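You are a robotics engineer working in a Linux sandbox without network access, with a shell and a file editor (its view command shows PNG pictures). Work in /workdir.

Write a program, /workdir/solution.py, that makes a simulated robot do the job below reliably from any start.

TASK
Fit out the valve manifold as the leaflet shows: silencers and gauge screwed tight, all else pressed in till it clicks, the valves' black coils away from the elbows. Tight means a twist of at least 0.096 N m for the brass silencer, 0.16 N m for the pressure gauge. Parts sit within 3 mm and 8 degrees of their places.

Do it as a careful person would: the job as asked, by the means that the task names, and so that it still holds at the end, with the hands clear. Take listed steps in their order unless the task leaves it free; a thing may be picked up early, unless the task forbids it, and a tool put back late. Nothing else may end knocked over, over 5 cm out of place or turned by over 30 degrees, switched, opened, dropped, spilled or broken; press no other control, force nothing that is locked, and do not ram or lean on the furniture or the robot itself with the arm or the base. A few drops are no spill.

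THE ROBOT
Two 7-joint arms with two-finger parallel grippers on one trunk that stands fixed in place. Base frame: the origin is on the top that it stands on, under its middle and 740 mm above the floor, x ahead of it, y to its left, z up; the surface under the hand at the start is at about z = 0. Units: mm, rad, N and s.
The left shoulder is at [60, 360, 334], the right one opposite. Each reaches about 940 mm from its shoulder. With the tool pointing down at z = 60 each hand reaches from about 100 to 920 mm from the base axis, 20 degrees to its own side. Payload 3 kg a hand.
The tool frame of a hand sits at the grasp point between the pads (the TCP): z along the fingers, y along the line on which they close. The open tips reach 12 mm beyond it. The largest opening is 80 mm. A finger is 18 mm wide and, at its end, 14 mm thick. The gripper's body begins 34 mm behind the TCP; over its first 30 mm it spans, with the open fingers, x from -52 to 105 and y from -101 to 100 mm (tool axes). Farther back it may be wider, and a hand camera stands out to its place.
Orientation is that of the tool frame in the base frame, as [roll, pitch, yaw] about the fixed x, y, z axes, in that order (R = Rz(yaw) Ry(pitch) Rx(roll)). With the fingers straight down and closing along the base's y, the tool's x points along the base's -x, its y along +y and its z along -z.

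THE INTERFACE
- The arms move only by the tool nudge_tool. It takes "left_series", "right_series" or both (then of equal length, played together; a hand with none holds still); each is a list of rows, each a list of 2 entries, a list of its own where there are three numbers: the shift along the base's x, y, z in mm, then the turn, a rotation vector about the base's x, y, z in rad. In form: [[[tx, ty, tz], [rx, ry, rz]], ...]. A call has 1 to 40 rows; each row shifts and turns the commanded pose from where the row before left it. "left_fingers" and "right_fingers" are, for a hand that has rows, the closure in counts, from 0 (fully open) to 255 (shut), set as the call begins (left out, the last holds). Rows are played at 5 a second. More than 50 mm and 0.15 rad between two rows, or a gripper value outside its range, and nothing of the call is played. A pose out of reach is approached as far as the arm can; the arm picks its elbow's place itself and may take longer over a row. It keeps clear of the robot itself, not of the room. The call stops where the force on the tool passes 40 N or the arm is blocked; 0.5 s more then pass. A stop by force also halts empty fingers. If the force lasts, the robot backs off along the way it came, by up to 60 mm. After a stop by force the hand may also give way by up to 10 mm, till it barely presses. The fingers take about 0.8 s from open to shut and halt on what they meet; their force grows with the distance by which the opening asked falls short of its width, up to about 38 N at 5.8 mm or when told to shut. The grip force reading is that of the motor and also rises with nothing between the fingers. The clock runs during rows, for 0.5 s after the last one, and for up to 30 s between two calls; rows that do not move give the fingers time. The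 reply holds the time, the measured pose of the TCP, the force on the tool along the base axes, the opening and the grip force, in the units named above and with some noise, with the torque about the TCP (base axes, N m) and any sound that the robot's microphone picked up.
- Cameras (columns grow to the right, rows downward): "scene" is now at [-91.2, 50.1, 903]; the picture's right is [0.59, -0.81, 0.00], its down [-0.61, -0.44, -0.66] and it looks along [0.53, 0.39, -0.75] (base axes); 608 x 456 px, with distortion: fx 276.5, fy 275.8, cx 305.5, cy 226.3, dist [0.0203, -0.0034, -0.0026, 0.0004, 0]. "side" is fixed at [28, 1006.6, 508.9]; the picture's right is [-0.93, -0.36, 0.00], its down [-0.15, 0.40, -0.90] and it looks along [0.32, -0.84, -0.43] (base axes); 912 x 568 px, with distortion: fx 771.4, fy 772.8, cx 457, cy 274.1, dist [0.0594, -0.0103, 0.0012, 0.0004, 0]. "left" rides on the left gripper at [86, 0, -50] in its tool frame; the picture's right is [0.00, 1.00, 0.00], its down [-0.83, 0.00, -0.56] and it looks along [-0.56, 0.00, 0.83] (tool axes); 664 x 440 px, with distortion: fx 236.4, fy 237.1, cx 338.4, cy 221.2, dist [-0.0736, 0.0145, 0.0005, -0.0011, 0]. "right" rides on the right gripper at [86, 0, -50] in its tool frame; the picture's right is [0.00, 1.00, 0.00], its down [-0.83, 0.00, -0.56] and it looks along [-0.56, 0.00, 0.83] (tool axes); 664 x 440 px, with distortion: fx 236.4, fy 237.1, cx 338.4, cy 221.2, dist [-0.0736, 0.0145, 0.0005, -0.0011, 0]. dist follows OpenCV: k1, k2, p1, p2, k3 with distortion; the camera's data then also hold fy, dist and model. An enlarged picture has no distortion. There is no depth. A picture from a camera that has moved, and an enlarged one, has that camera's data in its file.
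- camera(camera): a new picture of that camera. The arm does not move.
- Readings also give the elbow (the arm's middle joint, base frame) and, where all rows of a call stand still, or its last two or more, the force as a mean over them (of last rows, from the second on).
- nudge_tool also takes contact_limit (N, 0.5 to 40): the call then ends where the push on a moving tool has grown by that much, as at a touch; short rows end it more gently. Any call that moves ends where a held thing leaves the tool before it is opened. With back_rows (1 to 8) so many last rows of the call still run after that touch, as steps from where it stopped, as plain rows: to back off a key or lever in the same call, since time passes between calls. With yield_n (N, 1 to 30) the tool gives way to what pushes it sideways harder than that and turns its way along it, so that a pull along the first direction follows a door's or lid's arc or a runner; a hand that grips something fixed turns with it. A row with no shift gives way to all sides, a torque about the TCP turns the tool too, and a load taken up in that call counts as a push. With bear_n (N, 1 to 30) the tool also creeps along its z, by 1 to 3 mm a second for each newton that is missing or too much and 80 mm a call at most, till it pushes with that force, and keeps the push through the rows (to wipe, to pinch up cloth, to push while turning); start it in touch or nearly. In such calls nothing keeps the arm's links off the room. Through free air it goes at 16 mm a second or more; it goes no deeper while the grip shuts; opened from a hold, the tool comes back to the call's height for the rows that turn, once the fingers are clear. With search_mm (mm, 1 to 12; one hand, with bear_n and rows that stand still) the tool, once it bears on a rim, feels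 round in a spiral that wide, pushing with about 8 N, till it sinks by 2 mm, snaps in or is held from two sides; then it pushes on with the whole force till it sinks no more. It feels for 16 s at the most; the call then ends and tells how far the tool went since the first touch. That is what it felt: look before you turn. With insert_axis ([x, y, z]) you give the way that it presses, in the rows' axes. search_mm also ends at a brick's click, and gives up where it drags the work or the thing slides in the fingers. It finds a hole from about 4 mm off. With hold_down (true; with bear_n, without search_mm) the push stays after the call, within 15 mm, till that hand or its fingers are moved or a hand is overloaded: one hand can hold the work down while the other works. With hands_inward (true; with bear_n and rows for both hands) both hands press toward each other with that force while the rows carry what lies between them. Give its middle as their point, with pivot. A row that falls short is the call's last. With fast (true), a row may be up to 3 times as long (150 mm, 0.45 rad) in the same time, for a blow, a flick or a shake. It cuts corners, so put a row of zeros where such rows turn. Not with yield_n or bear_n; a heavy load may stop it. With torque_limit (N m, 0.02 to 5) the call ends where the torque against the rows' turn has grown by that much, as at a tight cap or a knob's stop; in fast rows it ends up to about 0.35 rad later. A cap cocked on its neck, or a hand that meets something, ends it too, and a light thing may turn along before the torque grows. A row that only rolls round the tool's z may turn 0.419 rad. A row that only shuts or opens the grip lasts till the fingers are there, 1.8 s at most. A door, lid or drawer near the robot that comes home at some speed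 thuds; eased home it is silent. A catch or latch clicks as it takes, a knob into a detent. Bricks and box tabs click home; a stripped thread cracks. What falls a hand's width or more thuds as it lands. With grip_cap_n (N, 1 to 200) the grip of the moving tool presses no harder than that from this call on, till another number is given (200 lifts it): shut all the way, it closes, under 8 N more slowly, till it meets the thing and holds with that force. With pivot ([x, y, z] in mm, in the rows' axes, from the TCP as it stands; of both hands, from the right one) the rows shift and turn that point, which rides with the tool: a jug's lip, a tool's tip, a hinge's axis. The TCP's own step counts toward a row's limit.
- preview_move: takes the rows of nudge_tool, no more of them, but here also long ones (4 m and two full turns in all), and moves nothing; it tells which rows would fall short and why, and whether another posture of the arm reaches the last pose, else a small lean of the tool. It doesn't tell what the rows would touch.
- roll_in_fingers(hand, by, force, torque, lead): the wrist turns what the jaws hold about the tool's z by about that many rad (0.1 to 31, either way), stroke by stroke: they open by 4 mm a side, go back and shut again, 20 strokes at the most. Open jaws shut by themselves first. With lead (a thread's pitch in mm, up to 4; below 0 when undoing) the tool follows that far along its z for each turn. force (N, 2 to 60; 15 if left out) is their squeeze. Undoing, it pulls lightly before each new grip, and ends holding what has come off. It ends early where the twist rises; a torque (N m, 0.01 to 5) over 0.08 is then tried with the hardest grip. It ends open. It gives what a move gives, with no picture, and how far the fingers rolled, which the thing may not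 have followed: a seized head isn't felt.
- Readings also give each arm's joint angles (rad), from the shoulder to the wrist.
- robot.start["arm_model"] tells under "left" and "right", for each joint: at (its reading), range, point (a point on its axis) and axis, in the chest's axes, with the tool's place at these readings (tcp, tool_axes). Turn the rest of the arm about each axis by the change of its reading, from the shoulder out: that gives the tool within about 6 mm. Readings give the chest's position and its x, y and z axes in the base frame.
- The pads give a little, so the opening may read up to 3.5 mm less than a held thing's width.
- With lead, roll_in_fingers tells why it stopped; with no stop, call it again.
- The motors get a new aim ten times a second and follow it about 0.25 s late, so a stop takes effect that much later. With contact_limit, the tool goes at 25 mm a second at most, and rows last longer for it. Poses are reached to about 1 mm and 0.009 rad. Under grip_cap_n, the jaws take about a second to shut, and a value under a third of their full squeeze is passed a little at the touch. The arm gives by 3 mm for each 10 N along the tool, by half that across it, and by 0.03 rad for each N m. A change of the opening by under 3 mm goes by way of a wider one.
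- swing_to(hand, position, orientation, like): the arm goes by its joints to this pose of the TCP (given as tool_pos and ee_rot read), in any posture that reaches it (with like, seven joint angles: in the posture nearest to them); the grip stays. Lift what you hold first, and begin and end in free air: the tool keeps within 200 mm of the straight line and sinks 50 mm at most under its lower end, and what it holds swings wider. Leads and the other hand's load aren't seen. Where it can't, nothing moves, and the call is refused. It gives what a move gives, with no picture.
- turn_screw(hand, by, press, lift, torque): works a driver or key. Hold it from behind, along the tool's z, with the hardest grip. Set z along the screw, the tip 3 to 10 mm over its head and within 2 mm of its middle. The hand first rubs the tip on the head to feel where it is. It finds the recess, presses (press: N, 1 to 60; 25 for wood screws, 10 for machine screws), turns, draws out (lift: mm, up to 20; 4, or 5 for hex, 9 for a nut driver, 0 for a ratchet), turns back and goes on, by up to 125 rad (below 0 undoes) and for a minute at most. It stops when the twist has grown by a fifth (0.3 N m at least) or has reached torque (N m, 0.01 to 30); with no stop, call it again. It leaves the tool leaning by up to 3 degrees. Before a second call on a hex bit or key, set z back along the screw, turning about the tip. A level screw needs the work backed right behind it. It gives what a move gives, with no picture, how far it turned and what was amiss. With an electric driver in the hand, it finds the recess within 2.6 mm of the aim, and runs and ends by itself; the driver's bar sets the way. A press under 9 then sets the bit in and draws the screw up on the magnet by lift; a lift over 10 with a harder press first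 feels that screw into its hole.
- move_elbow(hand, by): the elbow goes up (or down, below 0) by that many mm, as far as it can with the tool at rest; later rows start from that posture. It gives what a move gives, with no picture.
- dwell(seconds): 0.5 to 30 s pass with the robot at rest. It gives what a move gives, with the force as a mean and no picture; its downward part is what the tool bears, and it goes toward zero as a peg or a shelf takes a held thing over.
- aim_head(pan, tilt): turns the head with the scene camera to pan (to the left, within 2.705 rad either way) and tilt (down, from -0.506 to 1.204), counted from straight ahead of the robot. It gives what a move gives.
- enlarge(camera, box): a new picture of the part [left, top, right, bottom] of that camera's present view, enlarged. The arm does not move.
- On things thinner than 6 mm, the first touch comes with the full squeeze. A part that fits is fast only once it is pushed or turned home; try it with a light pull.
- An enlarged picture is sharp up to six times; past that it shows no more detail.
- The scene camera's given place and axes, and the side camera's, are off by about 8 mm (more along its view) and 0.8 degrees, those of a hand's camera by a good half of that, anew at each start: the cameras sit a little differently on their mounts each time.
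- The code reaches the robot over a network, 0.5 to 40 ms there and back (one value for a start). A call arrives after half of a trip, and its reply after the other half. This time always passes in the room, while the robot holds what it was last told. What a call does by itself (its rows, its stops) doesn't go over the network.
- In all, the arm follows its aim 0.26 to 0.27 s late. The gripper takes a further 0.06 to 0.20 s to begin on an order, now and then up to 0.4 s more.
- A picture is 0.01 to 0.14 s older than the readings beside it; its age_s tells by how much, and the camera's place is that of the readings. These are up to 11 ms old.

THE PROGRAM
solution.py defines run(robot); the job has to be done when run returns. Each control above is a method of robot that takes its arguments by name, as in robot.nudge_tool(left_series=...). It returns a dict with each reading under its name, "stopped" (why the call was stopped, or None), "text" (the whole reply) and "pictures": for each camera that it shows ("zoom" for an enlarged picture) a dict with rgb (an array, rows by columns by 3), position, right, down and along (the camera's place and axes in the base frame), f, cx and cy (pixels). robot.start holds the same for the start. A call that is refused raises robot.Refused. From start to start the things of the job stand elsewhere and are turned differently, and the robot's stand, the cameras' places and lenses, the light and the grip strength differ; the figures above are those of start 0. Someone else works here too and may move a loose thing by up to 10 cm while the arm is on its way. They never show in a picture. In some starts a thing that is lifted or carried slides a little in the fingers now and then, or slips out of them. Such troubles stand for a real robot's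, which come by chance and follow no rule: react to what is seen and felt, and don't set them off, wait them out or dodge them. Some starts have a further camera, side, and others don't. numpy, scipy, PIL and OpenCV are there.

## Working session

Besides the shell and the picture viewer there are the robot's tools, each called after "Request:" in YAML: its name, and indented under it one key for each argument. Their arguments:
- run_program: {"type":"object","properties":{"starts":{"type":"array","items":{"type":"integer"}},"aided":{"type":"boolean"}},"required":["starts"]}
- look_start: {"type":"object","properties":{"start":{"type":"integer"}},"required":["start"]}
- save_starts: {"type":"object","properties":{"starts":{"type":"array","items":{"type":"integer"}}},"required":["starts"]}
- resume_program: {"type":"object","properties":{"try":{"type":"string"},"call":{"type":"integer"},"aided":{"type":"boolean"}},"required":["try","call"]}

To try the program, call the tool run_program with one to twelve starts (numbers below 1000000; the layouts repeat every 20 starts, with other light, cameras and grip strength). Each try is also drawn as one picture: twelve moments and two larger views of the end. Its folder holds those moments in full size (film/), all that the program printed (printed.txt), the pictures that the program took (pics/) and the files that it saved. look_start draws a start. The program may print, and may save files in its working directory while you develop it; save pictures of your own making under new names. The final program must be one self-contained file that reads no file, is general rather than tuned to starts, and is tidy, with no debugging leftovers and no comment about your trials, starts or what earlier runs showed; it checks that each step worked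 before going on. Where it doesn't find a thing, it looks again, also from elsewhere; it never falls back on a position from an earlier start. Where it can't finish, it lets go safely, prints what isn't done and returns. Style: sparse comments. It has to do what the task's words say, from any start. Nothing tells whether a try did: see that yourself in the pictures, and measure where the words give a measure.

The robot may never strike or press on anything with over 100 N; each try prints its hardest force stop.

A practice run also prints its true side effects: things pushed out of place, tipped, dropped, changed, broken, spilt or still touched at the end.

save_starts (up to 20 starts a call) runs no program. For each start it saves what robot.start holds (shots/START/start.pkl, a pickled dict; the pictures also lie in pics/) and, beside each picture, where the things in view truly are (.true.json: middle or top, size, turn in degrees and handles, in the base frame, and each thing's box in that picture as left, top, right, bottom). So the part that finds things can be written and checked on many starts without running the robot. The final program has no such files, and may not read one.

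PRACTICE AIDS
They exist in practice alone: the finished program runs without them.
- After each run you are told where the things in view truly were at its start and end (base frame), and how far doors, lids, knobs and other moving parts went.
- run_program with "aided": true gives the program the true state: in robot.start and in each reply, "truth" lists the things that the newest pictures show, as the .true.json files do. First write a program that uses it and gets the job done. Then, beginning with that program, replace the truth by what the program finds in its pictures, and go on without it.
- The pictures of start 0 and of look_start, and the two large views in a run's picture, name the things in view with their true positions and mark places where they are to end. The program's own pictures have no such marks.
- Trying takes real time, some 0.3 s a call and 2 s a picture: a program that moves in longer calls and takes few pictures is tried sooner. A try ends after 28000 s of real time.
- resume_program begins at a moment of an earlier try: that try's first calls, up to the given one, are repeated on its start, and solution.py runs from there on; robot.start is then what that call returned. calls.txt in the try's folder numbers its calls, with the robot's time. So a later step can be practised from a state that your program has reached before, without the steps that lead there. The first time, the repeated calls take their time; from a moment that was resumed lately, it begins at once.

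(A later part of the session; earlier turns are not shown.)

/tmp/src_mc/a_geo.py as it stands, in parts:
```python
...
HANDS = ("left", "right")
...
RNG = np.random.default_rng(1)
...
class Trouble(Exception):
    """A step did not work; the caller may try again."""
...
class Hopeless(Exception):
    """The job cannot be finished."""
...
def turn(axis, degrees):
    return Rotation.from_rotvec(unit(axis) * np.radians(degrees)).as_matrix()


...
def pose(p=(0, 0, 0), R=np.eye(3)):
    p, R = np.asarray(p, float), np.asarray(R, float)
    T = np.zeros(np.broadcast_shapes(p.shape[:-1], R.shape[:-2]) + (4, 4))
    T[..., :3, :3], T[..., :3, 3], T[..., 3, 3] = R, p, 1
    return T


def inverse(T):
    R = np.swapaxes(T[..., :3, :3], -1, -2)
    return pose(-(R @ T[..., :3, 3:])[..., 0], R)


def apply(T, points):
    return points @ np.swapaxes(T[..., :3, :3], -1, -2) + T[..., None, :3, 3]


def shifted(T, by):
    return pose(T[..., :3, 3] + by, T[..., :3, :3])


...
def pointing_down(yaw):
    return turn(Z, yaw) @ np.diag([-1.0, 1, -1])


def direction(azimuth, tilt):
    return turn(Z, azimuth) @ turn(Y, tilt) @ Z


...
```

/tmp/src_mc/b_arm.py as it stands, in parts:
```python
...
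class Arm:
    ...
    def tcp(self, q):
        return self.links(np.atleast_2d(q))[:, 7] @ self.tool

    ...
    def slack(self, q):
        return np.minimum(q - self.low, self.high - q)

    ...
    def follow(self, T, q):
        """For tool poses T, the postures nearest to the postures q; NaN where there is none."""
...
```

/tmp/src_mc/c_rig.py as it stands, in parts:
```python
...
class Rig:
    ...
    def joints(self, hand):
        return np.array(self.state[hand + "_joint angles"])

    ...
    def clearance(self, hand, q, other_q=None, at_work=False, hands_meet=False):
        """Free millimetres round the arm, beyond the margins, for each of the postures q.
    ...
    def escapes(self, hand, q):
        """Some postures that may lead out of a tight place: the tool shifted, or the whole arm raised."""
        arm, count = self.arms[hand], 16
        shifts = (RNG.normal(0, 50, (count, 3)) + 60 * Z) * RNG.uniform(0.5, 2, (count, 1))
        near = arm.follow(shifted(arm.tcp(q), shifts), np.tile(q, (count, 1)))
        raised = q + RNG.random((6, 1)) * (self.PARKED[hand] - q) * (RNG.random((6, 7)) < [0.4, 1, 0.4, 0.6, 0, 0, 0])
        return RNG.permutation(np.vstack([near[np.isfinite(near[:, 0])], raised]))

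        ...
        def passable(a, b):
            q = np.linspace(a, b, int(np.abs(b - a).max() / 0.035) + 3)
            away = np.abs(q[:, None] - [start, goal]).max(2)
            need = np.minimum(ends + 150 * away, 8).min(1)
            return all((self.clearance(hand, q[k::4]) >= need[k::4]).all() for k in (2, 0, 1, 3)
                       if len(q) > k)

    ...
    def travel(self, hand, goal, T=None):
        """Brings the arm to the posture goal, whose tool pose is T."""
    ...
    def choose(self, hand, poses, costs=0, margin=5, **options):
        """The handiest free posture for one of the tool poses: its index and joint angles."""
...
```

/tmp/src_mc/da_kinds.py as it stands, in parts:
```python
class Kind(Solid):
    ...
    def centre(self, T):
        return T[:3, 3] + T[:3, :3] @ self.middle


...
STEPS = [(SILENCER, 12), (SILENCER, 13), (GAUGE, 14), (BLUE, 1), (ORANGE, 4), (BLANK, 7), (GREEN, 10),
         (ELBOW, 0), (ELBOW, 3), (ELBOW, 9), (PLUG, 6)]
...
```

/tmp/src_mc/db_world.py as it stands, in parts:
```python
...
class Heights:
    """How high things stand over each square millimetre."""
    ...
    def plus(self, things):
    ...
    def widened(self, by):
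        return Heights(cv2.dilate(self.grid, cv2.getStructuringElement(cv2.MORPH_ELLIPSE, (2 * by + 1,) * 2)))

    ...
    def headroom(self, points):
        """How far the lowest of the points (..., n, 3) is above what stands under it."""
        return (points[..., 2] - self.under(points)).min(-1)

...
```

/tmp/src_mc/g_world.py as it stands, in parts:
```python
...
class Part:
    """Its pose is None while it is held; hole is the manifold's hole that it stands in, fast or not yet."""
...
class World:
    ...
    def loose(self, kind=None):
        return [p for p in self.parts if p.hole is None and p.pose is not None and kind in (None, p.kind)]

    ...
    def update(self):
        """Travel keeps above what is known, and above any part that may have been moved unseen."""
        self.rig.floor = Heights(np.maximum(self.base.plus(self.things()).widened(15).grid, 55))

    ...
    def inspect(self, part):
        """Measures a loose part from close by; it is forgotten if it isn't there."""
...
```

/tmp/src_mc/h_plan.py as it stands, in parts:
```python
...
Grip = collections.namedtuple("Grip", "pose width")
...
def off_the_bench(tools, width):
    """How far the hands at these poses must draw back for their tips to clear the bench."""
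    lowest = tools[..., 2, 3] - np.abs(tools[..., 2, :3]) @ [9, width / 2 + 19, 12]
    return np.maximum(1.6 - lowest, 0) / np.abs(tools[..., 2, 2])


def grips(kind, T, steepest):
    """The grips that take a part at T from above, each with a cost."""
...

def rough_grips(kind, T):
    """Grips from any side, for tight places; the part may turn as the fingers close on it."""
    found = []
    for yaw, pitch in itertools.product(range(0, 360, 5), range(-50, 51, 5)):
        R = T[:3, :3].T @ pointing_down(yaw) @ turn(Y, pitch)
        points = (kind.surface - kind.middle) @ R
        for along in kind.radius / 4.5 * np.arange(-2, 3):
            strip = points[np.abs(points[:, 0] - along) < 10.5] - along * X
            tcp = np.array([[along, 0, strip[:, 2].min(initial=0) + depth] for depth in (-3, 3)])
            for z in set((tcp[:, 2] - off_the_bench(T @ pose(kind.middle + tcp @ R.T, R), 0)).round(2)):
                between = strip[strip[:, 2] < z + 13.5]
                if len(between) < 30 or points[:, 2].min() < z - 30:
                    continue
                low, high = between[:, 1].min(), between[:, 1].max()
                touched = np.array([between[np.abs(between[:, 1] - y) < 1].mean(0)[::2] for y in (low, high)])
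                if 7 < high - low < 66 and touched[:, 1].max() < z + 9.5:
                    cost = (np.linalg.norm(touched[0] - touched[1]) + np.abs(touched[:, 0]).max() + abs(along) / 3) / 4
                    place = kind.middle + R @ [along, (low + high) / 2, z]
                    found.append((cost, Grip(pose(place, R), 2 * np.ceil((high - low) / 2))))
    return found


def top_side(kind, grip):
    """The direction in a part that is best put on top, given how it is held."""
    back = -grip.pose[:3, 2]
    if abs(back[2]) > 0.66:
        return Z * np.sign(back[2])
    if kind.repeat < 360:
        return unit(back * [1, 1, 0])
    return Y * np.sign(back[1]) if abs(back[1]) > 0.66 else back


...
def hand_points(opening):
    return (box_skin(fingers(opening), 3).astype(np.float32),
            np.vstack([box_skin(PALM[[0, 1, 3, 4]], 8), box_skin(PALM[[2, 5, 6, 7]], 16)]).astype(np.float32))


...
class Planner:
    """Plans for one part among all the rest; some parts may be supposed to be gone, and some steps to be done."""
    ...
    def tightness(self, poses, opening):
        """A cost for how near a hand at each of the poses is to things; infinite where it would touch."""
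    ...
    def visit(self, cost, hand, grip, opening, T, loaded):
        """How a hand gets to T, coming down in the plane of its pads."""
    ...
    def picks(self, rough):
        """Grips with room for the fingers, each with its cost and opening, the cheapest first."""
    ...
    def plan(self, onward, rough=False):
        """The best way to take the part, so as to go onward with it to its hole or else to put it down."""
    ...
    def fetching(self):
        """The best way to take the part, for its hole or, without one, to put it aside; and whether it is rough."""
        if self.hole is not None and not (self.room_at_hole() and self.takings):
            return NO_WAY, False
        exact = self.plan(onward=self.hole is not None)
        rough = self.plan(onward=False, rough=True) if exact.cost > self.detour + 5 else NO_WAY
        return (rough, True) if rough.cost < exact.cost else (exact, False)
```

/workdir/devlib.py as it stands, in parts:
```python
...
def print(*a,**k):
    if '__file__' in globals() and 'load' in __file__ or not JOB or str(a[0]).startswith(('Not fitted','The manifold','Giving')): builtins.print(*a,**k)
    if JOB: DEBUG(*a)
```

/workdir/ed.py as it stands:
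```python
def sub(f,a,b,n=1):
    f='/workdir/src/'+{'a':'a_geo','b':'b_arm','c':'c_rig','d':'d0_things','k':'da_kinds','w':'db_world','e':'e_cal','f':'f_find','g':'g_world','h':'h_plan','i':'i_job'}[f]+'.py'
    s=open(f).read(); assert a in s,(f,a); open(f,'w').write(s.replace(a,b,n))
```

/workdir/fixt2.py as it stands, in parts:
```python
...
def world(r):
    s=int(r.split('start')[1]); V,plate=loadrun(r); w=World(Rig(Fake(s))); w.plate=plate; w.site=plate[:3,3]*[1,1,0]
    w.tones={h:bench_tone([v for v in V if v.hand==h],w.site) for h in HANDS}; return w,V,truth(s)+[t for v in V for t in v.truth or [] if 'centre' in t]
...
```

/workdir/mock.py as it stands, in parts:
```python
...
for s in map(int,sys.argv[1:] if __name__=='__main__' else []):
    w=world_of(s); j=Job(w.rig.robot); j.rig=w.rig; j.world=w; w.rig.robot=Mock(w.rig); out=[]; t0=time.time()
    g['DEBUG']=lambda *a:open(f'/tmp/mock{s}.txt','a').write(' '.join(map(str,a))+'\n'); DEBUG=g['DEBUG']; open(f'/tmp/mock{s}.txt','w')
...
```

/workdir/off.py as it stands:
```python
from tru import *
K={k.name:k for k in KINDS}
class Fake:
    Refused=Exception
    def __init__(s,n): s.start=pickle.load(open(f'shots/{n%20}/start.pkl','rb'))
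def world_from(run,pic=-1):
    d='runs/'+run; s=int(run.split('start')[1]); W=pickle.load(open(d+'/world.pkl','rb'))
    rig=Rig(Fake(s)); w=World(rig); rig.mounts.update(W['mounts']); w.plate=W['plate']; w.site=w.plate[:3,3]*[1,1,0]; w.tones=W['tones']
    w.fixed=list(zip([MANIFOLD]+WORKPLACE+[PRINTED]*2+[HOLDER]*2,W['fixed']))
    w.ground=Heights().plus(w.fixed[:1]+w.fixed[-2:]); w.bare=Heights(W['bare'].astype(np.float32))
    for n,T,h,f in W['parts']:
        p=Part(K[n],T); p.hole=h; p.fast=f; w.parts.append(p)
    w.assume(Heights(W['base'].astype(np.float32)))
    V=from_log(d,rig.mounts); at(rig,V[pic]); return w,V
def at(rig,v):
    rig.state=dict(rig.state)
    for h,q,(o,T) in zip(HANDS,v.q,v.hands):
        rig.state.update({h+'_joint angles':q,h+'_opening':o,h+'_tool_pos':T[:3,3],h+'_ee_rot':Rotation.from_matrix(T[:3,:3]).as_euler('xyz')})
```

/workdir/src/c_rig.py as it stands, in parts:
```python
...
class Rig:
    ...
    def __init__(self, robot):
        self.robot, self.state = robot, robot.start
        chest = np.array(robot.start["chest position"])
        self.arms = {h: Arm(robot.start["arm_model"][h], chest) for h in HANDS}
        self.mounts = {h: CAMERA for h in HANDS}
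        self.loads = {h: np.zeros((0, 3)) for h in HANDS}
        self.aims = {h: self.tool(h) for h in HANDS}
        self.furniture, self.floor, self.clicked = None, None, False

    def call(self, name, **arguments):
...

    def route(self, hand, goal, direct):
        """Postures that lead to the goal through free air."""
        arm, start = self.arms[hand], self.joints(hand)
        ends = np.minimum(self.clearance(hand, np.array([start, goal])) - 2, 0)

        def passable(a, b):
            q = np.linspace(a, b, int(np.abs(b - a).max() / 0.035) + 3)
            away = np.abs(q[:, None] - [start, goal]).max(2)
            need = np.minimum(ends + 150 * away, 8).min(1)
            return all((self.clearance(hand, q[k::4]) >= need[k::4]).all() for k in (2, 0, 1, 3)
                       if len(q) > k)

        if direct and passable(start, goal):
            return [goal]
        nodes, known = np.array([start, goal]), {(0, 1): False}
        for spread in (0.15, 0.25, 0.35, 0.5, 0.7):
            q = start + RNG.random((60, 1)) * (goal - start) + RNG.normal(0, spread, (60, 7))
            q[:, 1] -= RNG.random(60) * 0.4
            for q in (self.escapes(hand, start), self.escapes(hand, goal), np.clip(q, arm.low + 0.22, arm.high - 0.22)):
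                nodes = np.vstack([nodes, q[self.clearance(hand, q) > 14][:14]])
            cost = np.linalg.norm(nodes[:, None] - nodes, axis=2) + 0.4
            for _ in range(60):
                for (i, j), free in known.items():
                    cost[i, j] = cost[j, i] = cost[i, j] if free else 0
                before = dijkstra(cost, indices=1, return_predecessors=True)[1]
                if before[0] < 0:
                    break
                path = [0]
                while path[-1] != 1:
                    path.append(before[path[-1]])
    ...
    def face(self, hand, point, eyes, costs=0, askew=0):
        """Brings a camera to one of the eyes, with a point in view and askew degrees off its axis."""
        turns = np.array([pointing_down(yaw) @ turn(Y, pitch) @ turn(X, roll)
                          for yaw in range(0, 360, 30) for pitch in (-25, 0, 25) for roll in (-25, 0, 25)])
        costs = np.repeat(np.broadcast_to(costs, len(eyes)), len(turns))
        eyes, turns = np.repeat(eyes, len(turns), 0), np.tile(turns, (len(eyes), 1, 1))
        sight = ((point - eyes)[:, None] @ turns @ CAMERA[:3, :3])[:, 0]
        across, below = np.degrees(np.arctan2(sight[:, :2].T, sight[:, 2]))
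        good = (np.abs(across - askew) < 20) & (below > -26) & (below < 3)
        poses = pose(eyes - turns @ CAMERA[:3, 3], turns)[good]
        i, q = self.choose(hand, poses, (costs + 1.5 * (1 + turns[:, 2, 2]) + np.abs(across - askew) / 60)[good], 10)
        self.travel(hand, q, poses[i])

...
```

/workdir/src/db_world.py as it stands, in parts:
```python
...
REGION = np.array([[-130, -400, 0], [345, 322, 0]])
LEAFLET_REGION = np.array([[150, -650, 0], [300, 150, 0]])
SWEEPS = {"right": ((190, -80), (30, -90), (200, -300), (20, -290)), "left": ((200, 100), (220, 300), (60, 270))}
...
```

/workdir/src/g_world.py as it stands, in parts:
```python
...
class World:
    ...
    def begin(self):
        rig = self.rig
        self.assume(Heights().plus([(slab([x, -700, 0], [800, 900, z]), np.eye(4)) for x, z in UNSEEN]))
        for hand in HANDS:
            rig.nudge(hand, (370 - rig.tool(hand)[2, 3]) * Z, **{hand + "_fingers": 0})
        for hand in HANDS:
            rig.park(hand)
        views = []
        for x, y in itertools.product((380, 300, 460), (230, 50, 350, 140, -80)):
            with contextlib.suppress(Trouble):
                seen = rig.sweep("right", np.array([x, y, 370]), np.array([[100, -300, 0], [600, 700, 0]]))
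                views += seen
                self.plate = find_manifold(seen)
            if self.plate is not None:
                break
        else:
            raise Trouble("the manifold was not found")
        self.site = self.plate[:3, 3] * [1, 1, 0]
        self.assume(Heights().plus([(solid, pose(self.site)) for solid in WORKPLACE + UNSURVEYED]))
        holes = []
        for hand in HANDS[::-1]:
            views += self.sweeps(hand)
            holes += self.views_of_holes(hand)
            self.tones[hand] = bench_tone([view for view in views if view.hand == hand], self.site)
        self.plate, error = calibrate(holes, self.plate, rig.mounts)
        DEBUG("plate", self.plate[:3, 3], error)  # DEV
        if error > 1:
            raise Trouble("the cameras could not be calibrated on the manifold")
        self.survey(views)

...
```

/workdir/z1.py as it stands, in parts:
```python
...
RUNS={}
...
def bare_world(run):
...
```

```bash
cd /workdir; cat > /tmp/e1.py <<'EOF'
from ed import sub
sub('c','''        self.furniture, self.floor, self.clicked = None, None, False
''','''        self.furniture, self.floor, self.open_bench, self.clicked = None, None, None, False
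''')
sub('c','''    def route(self, hand, goal, direct):
        """Postures that lead to the goal through free air."""
        arm, start = self.arms[hand], self.joints(hand)
''','''    def straying(self, hand, q):
        """For postures (..., 7), the way from the tool to where a part is safely carried: low over the open bench."""
        places = self.arms[hand].tcp(q.reshape(-1, 7))[:, :3, 3].reshape(q.shape[:-1] + (3,))
        return np.clip(places, *self.open_bench) - places

    def route(self, hand, goal, direct):
        """Postures that lead to the goal through free air."""
        arm, start, loaded = self.arms[hand], self.joints(hand), len(self.loads[hand])
''')
sub('c','''        if direct and passable(start, goal):
            return [goal]
        nodes, known = np.array([start, goal]), {(0, 1): False}
        for spread in (0.15, 0.25, 0.35, 0.5, 0.7):
            q = start + RNG.random((60, 1)) * (goal - start) + RNG.normal(0, spread, (60, 7))
            q[:, 1] -= RNG.random(60) * 0.4
            for q in (self.escapes(hand, start), self.escapes(hand, goal), np.clip(q, arm.low + 0.22, arm.high - 0.22)):
                nodes = np.vstack([nodes, q[self.clearance(hand, q) > 14][:14]])
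            cost = np.linalg.norm(nodes[:, None] - nodes, axis=2) + 0.4
''','''        def risk(a, b):
            return np.linalg.norm(self.straying(hand, np.linspace(a, b, 6)[1:-1]), axis=-1).mean(0) / 15

        nodes, known = np.array([start, goal]), {(0, 1): direct and passable(start, goal)}
        if known[0, 1] and (not loaded or risk(start, goal) < 0.5):
            return [goal]
        for spread in (0.15, 0.25, 0.35, 0.5, 0.7):
            q = start + RNG.random((60, 1)) * (goal - start) + RNG.normal(0, spread, (60, 7))
            low = [arm.follow(shifted(arm.tcp(q), self.straying(hand, q)), q)] if loaded else []
            q[:, 1] -= RNG.random(60) * 0.4
            more = [np.clip(np.nan_to_num(q), arm.low + 0.22, arm.high - 0.22) for q in low + [q]]
            for q in (self.escapes(hand, start), self.escapes(hand, goal), *more):
                nodes = np.vstack([nodes, q[self.clearance(hand, q) > 14][:14]])
            cost = np.linalg.norm(nodes[:, None] - nodes, axis=2)
            cost += 0.4 + (cost * [risk(q, nodes) for q in nodes] if loaded else 0)
''')
sub('g','''        self.site = self.plate[:3, 3] * [1, 1, 0]
''','''        self.site = self.plate[:3, 3] * [1, 1, 0]
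        rig.open_bench = self.site + OPEN_BENCH
''')
sub('w','''LEAFLET_REGION =''','''OPEN_BENCH = np.array([[-50, -360, 0], [140, 210, 160]])
LEAFLET_REGION =''')
EOF
cat ed.py; sleep 200; cat /tmp/m0.txt /tmp/m1.txt
```

```text
def sub(f,a,b,n=1):
    f='/workdir/src/'+{'a':'a_geo','b':'b_arm','c':'c_rig','d':'d0_things','k':'da_kinds','w':'db_world','e':'e_cal','f':'f_find','g':'g_world','h':'h_plan','i':'i_job'}[f]+'.py'
    s=open(f).read(); assert a in s,(f,a); open(f,'w').write(s.replace(a,b,n))
28 181s silr silrR put sill pass gaur blul pass oral put orar blar grel elbr !no free way for the arm! elbr elbr elbl !no free way for the arm! !no free way for the arm! put elbr plur CARRY n56/746 far224 edge0 high250 near0 right0 []
37 112s silr silr gaur blur oral blal put blar grel pass elbr elbr elblR put elbr plur CARRY n50/863 far171 edge4 high309 near0 right0 []
29 56s silr silr gaul fasten blur oral blal grelR put grer elbr elbr elbrR put elbr plur CARRY n42/682 far171 edge19 high287 near0 right0 []
```

```bash
cd /workdir; cat /tmp/m0.txt | tail -1; python - <<'EOF'
s=open('/tmp/e1.py').read()
s=s.replace('''            low = [arm.follow(shifted(arm.tcp(q), self.straying(hand, q)), q)] if loaded else []
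            q[:, 1] -= RNG.random(60) * 0.4
            more = [np.clip(np.nan_to_num(q), arm.low + 0.22, arm.high - 0.22) for q in low + [q]]
            for q in (self.escapes(hand, start), self.escapes(hand, goal), *more):
''','''            low = arm.follow(shifted(arm.tcp(q), self.straying(hand, q)), q) if loaded else q[:0]
            q[:, 1] -= RNG.random(60) * 0.4
            for q in (self.escapes(hand, start), self.escapes(hand, goal), low[arm.slack(low).min(1) > 0.2],
                      np.clip(q, arm.low + 0.22, arm.high - 0.22)):
''')
open('/tmp/e1.py','w').write(s)
EOF
PYTHONPATH=. python /tmp/e1.py; python - <<'EOF'
from ed import sub
sub('i','rig.travel(hand, rig.choose(hand, middle)[1])','rig.travel(hand, rig.choose(hand, middle, middle[:, 0, 3] / 60)[1])')
sub('h','options.append((z / 80 + abs(yaw) / 70','options.append(((x - 330 + z) / 80 + abs(yaw) / 70')
EOF
pgrep -f mock.py; (timeout 900 python mock.py 28 22 > /tmp/n0.txt 2>&1 &) ; (timeout 900 python mock.py 37 29 > /tmp/n1.txt 2>&1 &) ; sleep 240; cat /tmp/n0.txt /tmp/n1.txt
```

```text
28 181s silr silrR put sill pass gaur blul pass oral put orar blar grel elbr !no free way for the arm! elbr elbr elbl !no free way for the arm! !no free way for the arm! put elbr plur CARRY n56/746 far224 edge0 high250 near0 right0 []
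2457
2459
Traceback (most recent call last):
  File "/workdir/mock.py", line 59, in <module>
    try: j.work()
         ~~~~~~^^
  File "/workdir/src/i_job.py", line 30, in work
    self.fit(kind, hole)
    ~~~~~~~~^^^^^^^^^^^^
  File "/workdir/src/i_job.py", line 43, in fit
    self.carry_on(hole)
    ~~~~~~~~~~~~~^^^^^^
  File "/workdir/src/i_job.py", line 255, in carry_on
    return self.insert(seating, hole)
           ~~~~~~~~~~~^^^^^^^^^^^^^^^
  File "/workdir/src/i_job.py", line 309, in insert
    self.approach(visit, False)
    ~~~~~~~~~~~~~^^^^^^^^^^^^^^
  File "/workdir/src/i_job.py", line 79, in approach
    self.rig.arrive(visit.hand, visit.path)
    ~~~~~~~~~~~~~~~^^^^^^^^^^^^^^^^^^^^^^^^
  File "/workdir/src/c_rig.py", line 263, in arrive
    self.travel(hand, q, path[0])
    ~~~~~~~~~~~^^^^^^^^^^^^^^^^^^
  File "/workdir/src/c_rig.py", line 218, in travel
    for q in self.route(hand, goal, direct)[:-1]:
             ~~~~~~~~~~^^^^^^^^^^^^^^^^^^^^
  File "/workdir/mock.py", line 44, in route
    try: return oroute(r,h,goal,direct)
                ~~~~~~^^^^^^^^^^^^^^^^^
  File "/workdir/src/c_rig.py", line 158, in route
    low = arm.follow(shifted(arm.tcp(q), self.straying(hand, q)), q) if loaded else q[:0]
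                                         ~~~~~~~~~~~~~^^^^^^^^^
  File "/workdir/src/c_rig.py", line 136, in straying
    return np.clip(places, *self.open_bench) - places
           ~~~~~~~^^^^^^^^^^^^^^^^^^^^^^^^^^
TypeError: Value after * must be an iterable, not NoneType
Traceback (most recent call last):
  File "/workdir/mock.py", line 59, in <module>
    try: j.work()
         ~~~~~~^^
  File "/workdir/src/i_job.py", line 30, in work
    self.fit(kind, hole)
    ~~~~~~~~^^^^^^^^^^^^
  File "/workdir/src/i_job.py", line 43, in fit
    self.carry_on(hole)
    ~~~~~~~~~~~~~^^^^^^
  File "/workdir/src/i_job.py", line 255, in carry_on
    return self.insert(seating, hole)
           ~~~~~~~~~~~^^^^^^^^^^^^^^^
  File "/workdir/src/i_job.py", line 309, in insert
    self.approach(visit, False)
    ~~~~~~~~~~~~~^^^^^^^^^^^^^^
  File "/workdir/src/i_job.py", line 79, in approach
    self.rig.arrive(visit.hand, visit.path)
    ~~~~~~~~~~~~~~~^^^^^^^^^^^^^^^^^^^^^^^^
  File "/workdir/src/c_rig.py", line 263, in arrive
    self.travel(hand, q, path[0])
    ~~~~~~~~~~~^^^^^^^^^^^^^^^^^^
  File "/workdir/src/c_rig.py", line 218, in travel
    for q in self.route(hand, goal, direct)[:-1]:
             ~~~~~~~~~~^^^^^^^^^^^^^^^^^^^^
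  File "/workdir/mock.py", line 44, in route
    try: return oroute(r,h,goal,direct)
                ~~~~~~^^^^^^^^^^^^^^^^^
  File "/workdir/src/c_rig.py", line 158, in route
    low = arm.follow(shifted(arm.tcp(q), self.straying(hand, q)), q) if loaded else q[:0]
                                         ~~~~~~~~~~~~~^^^^^^^^^
  File "/workdir/src/c_rig.py", line 136, in straying
    return np.clip(places, *self.open_bench) - places
           ~~~~~~~^^^^^^^^^^^^^^^^^^^^^^^^^^
TypeError: Value after * must be an iterable, not NoneType
```

```bash
cd /workdir; cat /tmp/m0.txt; pgrep -af mock.py; grep -c . /tmp/mock22.txt; grep "TROUBLE\|^pick" /tmp/mock22.txt | cut -c1-120 | tail -20; sed -i 's/    w=world_of(s); j=Job/    w=world_of(s); w.rig.open_bench=w.site+OPEN_BENCH; j=Job/' mock.py; sed -i "s/    V=from_log(d,rig.mounts); at/    rig.open_bench=w.site+OPEN_BENCH; V=from_log(d,rig.mounts); at/" off.py; pkill -f mock.py; (timeout 900 python mock.py 28 22 > /tmp/n0.txt 2>&1 &) ; (timeout 900 python mock.py 37 29 > /tmp/n1.txt 2>&1 &) ; sleep 200; cat /tmp/n0.txt /tmp/n1.txt
```

```text
28 181s silr silrR put sill pass gaur blul pass oral put orar blar grel elbr !no free way for the arm! elbr elbr elbl !no free way for the arm! !no free way for the arm! put elbr plur CARRY n56/746 far224 edge0 high250 near0 right0 []
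22 114s silr sill put sill pass gaul pass blul pass orar blal pass grer elbr elbr elbrR put elbl pass plurR put plul pass CARRY n60/860 far46 edge0 high68 near0 right0 []
181
pick silencer [ 409.  -122.    22.1] t0.6 y23 right 0.13978791348921016 18 31.0 0.6393510528922156 False False
pick silencer [347.1 -50.1   8.6] t90.5 y122 left 12.700769108476312 18 26.0 15.534511303180734 False False
pick silencer [240. -70.   8.] t90.0 y-144 left 5.3266519742390885 20.8 33.8 2.4148365394514667e-06 False False
pick gauge [313.1   3.4  20.6] t88.3 y128 left 7.038037088597179 18.5 26.5 1.6976398406514446 False False
pick blue valve [373.1 436.3  26.7] t0.7 y138 left 7.592284324900421 18.0 31.0 44.65786439016151 False False
pick orange valve [307.9 374.5  26.4] t1.4 y87 right 0.6751085649038413 56.0 69.0 1.368420935064906 False False
pick blanking module [327.9 169.4  14.6] t179.5 y166 left 4.662960898261899 18.0 31.0 15.431924562580125 False False
pick green valve [404.9 301.   34.8] t0.4 y-0 right 1.0520412849637262 56.0 69.0 0.3523890317178411 False False
pick elbow [ 497.9 -114.6   19. ] t0.7 y78 right 1.8320136973395127 14 27.0 0.7122098048300108 False False
pick elbow [ 291.4 -123.4   19.2] t0.6 y146 right 2.2212002479180577 14 27.0 0.6491746236537052 False False
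pick elbow [336.9 257.    6.5] t91.2 y-137 right 14.482089756902452 26.0 39.0 4.999999999999115 True False
pick elbow [240.1 -71.2   5.7] t91.2 y-87 left 8.782108641604989 8 21.0 1.1925852489920374 False False
pick plug [318.1 105.    6.9] t89.8 y-86 right 15.8649038716733 16.0 29.0 9.999999999999611 True False
pick plug [240.  -70.    6.4] t89.8 y-38 left 8.581134893249878 14 27.0 0.1858096604053767 False False
28 88s silr silrR put sill pass gaur blul pass oral put orar blar grel elbr elbr elbl plur CARRY n63/852 far69 edge0 high0 near0 right0 []
37 61s silr silr gaur blur oral blal put blar grel pass elbr elbr elblR put elbr plur CARRY n52/906 far8 edge1 high0 near0 right0 []
29 59s silr silr gaul fasten blur oral blal grelR put grer elbr elbr elbrR put elbr plur CARRY n47/697 far54 edge2 high0 near0 right0 []
```

```bash
cd /workdir; cat /tmp/n0.txt | tail -1; cat > z2.py <<'EOF'
from z1 import *
def shoves(P,length=40):
    kind,T=P.kind,P.part.pose
    body=apply(T,kind.surface); centre=kind.centre(T); tips=hand_points(0)[0]; out=[]
    own=Heights().plus([(kind,T)]).widened(3)
    for az in range(0,360,20):
        way=direction(az,90)
        if P.heights.headroom(body+way*np.arange(8,length+1,8)[:,None,None]).min()<-4: continue
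        Rs=np.array([pointing_down(yaw)@turn(Y,p)@turn(X,r) for yaw in range(0,360,15) for p in (-50,-35,-20,0,20,35,50) for r in (-15,0,15)])
        low=(tips@Rs[:,2,:,None])[...,0].min(1)
        for h in (2.5, max(centre[2]+3,2.5)):
            pos=centre*[1,1,0]-10*Rs[:,:,2]*[1,1,0]+np.outer(h-low,Z)
            poses=pose(pos,Rs)
            for back in range(0,60,3):
                hit=own.headroom(apply(poses,tips[::5]))<1
                poses[hit,:3,3]-=3*way
            ok=np.ones(len(poses),bool)
            for s in (0,length,length/2):
                ok[ok]=np.isfinite(P.tightness(shifted(poses[ok],s*way),0))
            out+=[(az,h,U) for U in poses[ok]]
    return out
cases=pickle.load(open('/tmp/nopick0.pkl','rb'))+pickle.load(open('/tmp/nopick1.pkl','rb'))
W=pickle.load(open('runs/034_start79/world.pkl','rb')); cases.append((19,'orange valve',[T for n,T,h,f in W['parts'] if n=='orange valve'][0]))
if __name__=='__main__':
  for lay,name,T in cases:
    w,_=bare_world(RUNS[lay]); kind=K[name]; p=Part(kind,T); w.parts=[p]; w.update()
    done=list(itertools.takewhile(lambda s:s[0] is not kind,STEPS)); P=Planner(w,p,done=done); t0=time.time()
    S=shoves(P); C=collections.Counter()
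    for az,h,U in S:
        for hand in HANDS:
            if C[az]<3 and P.visit(0,hand,Grip(inverse(T)@U,0),0,U,False).hand: C[az]+=1
    good={}
    for az in C:
        if C[az]:
            p.pose=shifted(T,35*direction(az,90)); good[az]=round(Planner(w,p,done=done).fetching()[0].cost,1); p.pose=T
    print(lay,name,kind.centre(T).round(),'site',w.site.round(),len(S),good,round(time.time()-t0),flush=True)
EOF
timeout 580 python z2.py
```

```text
22 123s silr sill put sill pass gaul pass !no free way for the arm! pass blul pass orar blal pass grer elbr elbr elbrR put elbl pass plurR put plul pass CARRY n68/936 far7 edge0 high0 near0 right0 []
4 blanking module [445. 461.   9.] site [250. 150.   0.] 1 {0: inf} 3
10 orange valve [188. 330.   9.] site [250. 150.   0.] 2771 {160: inf, 180: inf, 200: inf, 220: inf, 240: inf} 344
14 blanking module [512. 466.   9.] site [300. 150.   0.] 2 {0: np.float64(22.2), 180: inf} 3
```

```bash
cd /workdir; cat > z3.py <<'EOF'
from z2 import *
import load, inspect as I
src=open('src/h_plan.py').read(); a=src.index('def rough_grips'); b=src.index('def top_side')
def variant(pitches,rolls):
    s=src[a:b].replace("for yaw, pitch in itertools.product(range(0, 360, 5), range(-50, 51, 5)):",f"for yaw, pitch, roll in itertools.product(range(0, 360, 5), {pitches}, {rolls}):").replace("@ turn(Y, pitch)","@ turn(Y, pitch) @ turn(X, roll)").replace("R), 0)).round","R), 30*bool(roll))).round")
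    exec(s,load.__dict__)
for lay,name,T in cases[int(sys.argv[1])::2]:
    w,_=bare_world(RUNS[lay]); kind=K[name]; p=Part(kind,T); w.parts=[p]; w.update()
    done=list(itertools.takewhile(lambda s:s[0] is not kind,STEPS)); out=[]
    for pitches,rolls in (((-65,-60,-55,55,60,65),(0,)),(range(-60,61,10),(-12,12))):
        variant(pitches,rolls); P=Planner(w,p,done=done); t0=time.time()
        n=len(P.picks(True)); v=P.plan(False,True)
        out.append((n,round(v.cost,1),v.hand,v.hand and v.path[2][:3,2].round(2),round(time.time()-t0)))
    print(lay,name,kind.centre(T).round(),'site',w.site.round(),out,flush=True)
EOF
(timeout 400 python z3.py 0 > /tmp/z0.txt 2>&1 &); timeout 400 python z3.py 1; sleep 5; cat /tmp/z0.txt
```

```text
10 orange valve [188. 330.   9.] site [250. 150.   0.] [(18, inf, None, None, 3), (33, inf, None, None, 4)]
5 elbow [165. 233.   7.] site [250. 150.   0.] [(0, inf, None, None, 1), (1, inf, None, None, 2)]
13 elbow [ 539. -108.    7.] site [250. 150.   0.] [(0, inf, None, None, 0), (0, inf, None, None, 2)]
19 orange valve [475. 481.  18.] site [250. 250.   0.] [(2, inf, None, None, 1), (3, np.float64(19.9), 'left', array([ 0.66, -0.02, -0.75]), 3)]
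4 blanking module [445. 461.   9.] site [250. 150.   0.] [(0, inf, None, None, 3), (0, inf, None, None, 2)]
14 blanking module [512. 466.   9.] site [300. 150.   0.] [(0, inf, None, None, 1), (0, inf, None, None, 2)]
9 green valve [575. 455.   9.] site [300. 200.   0.] [(0, inf, None, None, 1), (0, inf, None, None, 2)]
15 orange valve [124.   0.   9.] site [250. 200.   0.] [(70, np.float64(16.8), 'left', array([-0.63,  0.53, -0.57]), 1), (115, np.float64(19.0), 'left', array([-0.68,  0.38, -0.63]), 5)]
```

```bash
cd /workdir; python - <<'EOF'
from ed import sub
sub('h','''def rough_grips(kind, T):
    """Grips from any side, for tight places; the part may turn as the fingers close on it."""
    found = []
    for yaw, pitch in itertools.product(range(0, 360, 5), range(-50, 51, 5)):
        R = T[:3, :3].T @ pointing_down(yaw) @ turn(Y, pitch)
''','''def rough_grips(kind, T, hemmed_in):
    """Grips from any side, for tight places; the part may turn as the fingers close on it."""
    found, leans = [], [turn(Y, pitch) for pitch in range(-50, 51, 5)]
    if hemmed_in:
        leans += [turn(Y, pitch) @ turn(X, roll) for pitch in range(-63, 64, 7) for roll in (-12, -6, 0, 6, 12)]
    for yaw, lean in itertools.product(range(0, 360, 5), leans):
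        R = T[:3, :3].T @ pointing_down(yaw) @ lean
''')
sub('h','''            for z in set((tcp[:, 2] - off_the_bench(T @ pose(kind.middle + tcp @ R.T, R), 0)).round(2)):
''','''            back = off_the_bench(T @ pose(kind.middle + tcp @ R.T, R), 2 * np.abs(strip[:, 1]).max(initial=0))
            for z in set((tcp[:, 2] - back).round(2)):
''')
sub('h','''        options = rough_grips(self.kind, self.part.pose) if rough else grips(self.kind, self.part.pose, 47)
''','''        kind, part = self.kind, self.part
        options = rough_grips(kind, part.pose, part.hemmed_in) if rough else grips(kind, part.pose, 47)
''')
sub('h','''        poses = self.part.pose @ np.array([grip.pose for grip in found])
''','''        poses = part.pose @ np.array([grip.pose for grip in found])
''')
sub('h','''poses[k], self.part.pose[2, 2] > 0.9''','''poses[k], part.pose[2, 2] > 0.9''')
sub('g','''        self.moves, self.refits, self.tries, self.doubted = 0, 0, collections.Counter(), False
''','''        self.moves, self.refits, self.hemmed_in, self.tries, self.doubted = 0, 0, 0, collections.Counter(), False
''')
sub('i','''        for part in world.loose(kind):
            world.inspect(part)
        raise Trouble("there is no room for the hand")
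''','''        if all(part.hemmed_in > 3 for part in world.loose(kind)):
            raise Hopeless(f"no hand can get at the {kind.name}")
        for part in world.loose(kind):
            part.hemmed_in += 1
            world.inspect(part)
        raise Trouble("there is no room for the hand")
''')
EOF
python story.py 029_start48 029_start49 029_start53 029_start54 029_start55 029_start57 030_start42 030_start50 030_start58 030_start59 030_start61 030_start76 034_start51 034_start70 034_start72 034_start75 034_start92 034_start68 | grep "==\|hover\|!\|J\[" | cut -c1-250
```

```text
== 029_start48
 c120 sile t0 r1 w18 (4/inf) !no free way for the arm! (4/inf) !no free way for the arm! put 
 c165 sile t0 r5 w18 (8/inf) !no free way for the arm! (12/inf) !the arm cannot get there! put 
 c361 blue t90 l6 w56 (inf/3) pass !no free way for the arm! (0/inf) in3.9 s7.0 click 
 c626 elbo t0 l4 w14 (3/inf) !no free way for the arm! (7/inf) !no free way for the arm! put 
== 029_start49
 c180 gaug t57 l6 w42 (5/inf) in3.3 p J[gau m1.39 h5.19 F loose] J[gau m1.27 h5.61 F loose] fasten 
 c322 gree t1 l17 w26 ROUGH !stopped (left hand): the force on the ! 
== 029_start53
== 029_start54
== 029_start55
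 c188 gaug t0 r0 w42 hover-0.87 
 c269 blue t1 l5 w18 !the part has slipped out of the finger! 
 c298 blue t0 l4 w18 (3/inf) !no free way for the arm! (7/inf) in2.1 s7.0 click 
 c517 elbo t0 r3 w14 !no free way for the arm! (1/inf) in5.2 click 
== 029_start57
 c176 gaug t0 l0 w42 hover-0.26 
 c279 oran t0 l14 w18 !the part has slipped out of the finger! 
 c361 blan t2 l5 w56 (3/inf) !no free way for the arm! (7/inf) in1.5 s6.8 click 
== 030_start42
 c376 blan t180 l5 w18 (inf/4) pass (0/inf) (0/inf) in1.4 s1.5 s1.7 !the part did not go into its hole! (4/inf) in3.9 s7.2 click 
 c645 plug t87 r16 w16 ROUGH hover0.51 
 c654 plug t86 r17 w16 ROUGH hover0.00 put put 
== 030_start50
 c179 gaug t2 l1 w42 !the part has slipped out of the finger! 
 c207 gaug t57 l10 w42 (5/inf) in3.0 p J[gau m1.11 h4.70 F loose] J[gau m1.21 h5.24 F loose] fasten 
 c253 blue t1 r2 w18 !the part has slipped out of the finger! 
 c518 elbo t1 r3 w14 (3/inf) !no free way for the arm! (7/inf) !no free way for the arm! put 
 c568 elbo t0 l4 w14 (3/inf) in1.1 s8.7 click J[elb m1.54 h-0.21 F] 
== 030_start58
 c414 elbo t90 r19 w40 ROUGH !the part is not seen clearly in the fi! !the part is not seen clearly in the fi! !the part is not seen clearly in the fi! put 
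== 030_start59
 c123 sile t1 r1 w18 !the part has slipped out of the finger! 
== 030_start61
 c151 sile t0 r0 w18 !the fingers met something! 
 c200 gaug t1 r0 w42 hover-0.85 
 c528 elbo t1 r2 w14 (1/inf) !stopped (right hand): the held thing l! 
 c569 elbo t69 l17 w28 ROUGH put !stopped (left hand): the held thing le! 
== 030_start76
== 034_start51
 c347 oran t1 r1 w56 !the part has slipped out of the finger! 
 c543 elbo t0 r2 w14 !the part has slipped out of the finger! 
== 034_start70
== 034_start72
 c550 elbo t66 r19 w28 ROUGH put !the part is not seen clearly in the fi! !the part is not seen clearly in the fi! !the part is not seen clearly in the fi! put 
== 034_start75
 c156 sile t0 r4 w18 (4/inf) in4.5 p J[sil m1.66 h3.53 F loose] J[sil m1.78 h3.73 F loose] fasten 
 c268 oran t1 l5 w56 (2/inf) !no free way for the arm! (6/inf) (inf/inf) put 
== 034_start92
 c304 oran t1 l11 w18 !the part has slipped out of the finger! 
 c448 gree t1 l5 w56 !no free way for the arm! 
 c673 elbo t68 r6 w14 (4/inf) in0.3 s4.3 click J[elb m0.58 h0.18 F] J[elb m1.32 h0.93 F] 
== 034_start68
 c182 sile t90 l5 w21 !the part has slipped out of the finger! 
 c406 oran t1 r1 w56 !the part has slipped out of the finger! 
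 c557 elbo t2 r3 w14 !no free way for the arm! 
 c594 elbo t2 r7 w14 (2/inf) !stopped (right hand): the held thing l! 
 c667 elbo t1 r7 w14 (6/inf) in5.5 click !there is no room for the hand! !there is no room for the hand! !there is no room for the hand! !there is no room for the hand! !there is no room for the hand! !there is no room for the hand! !there is no room
```

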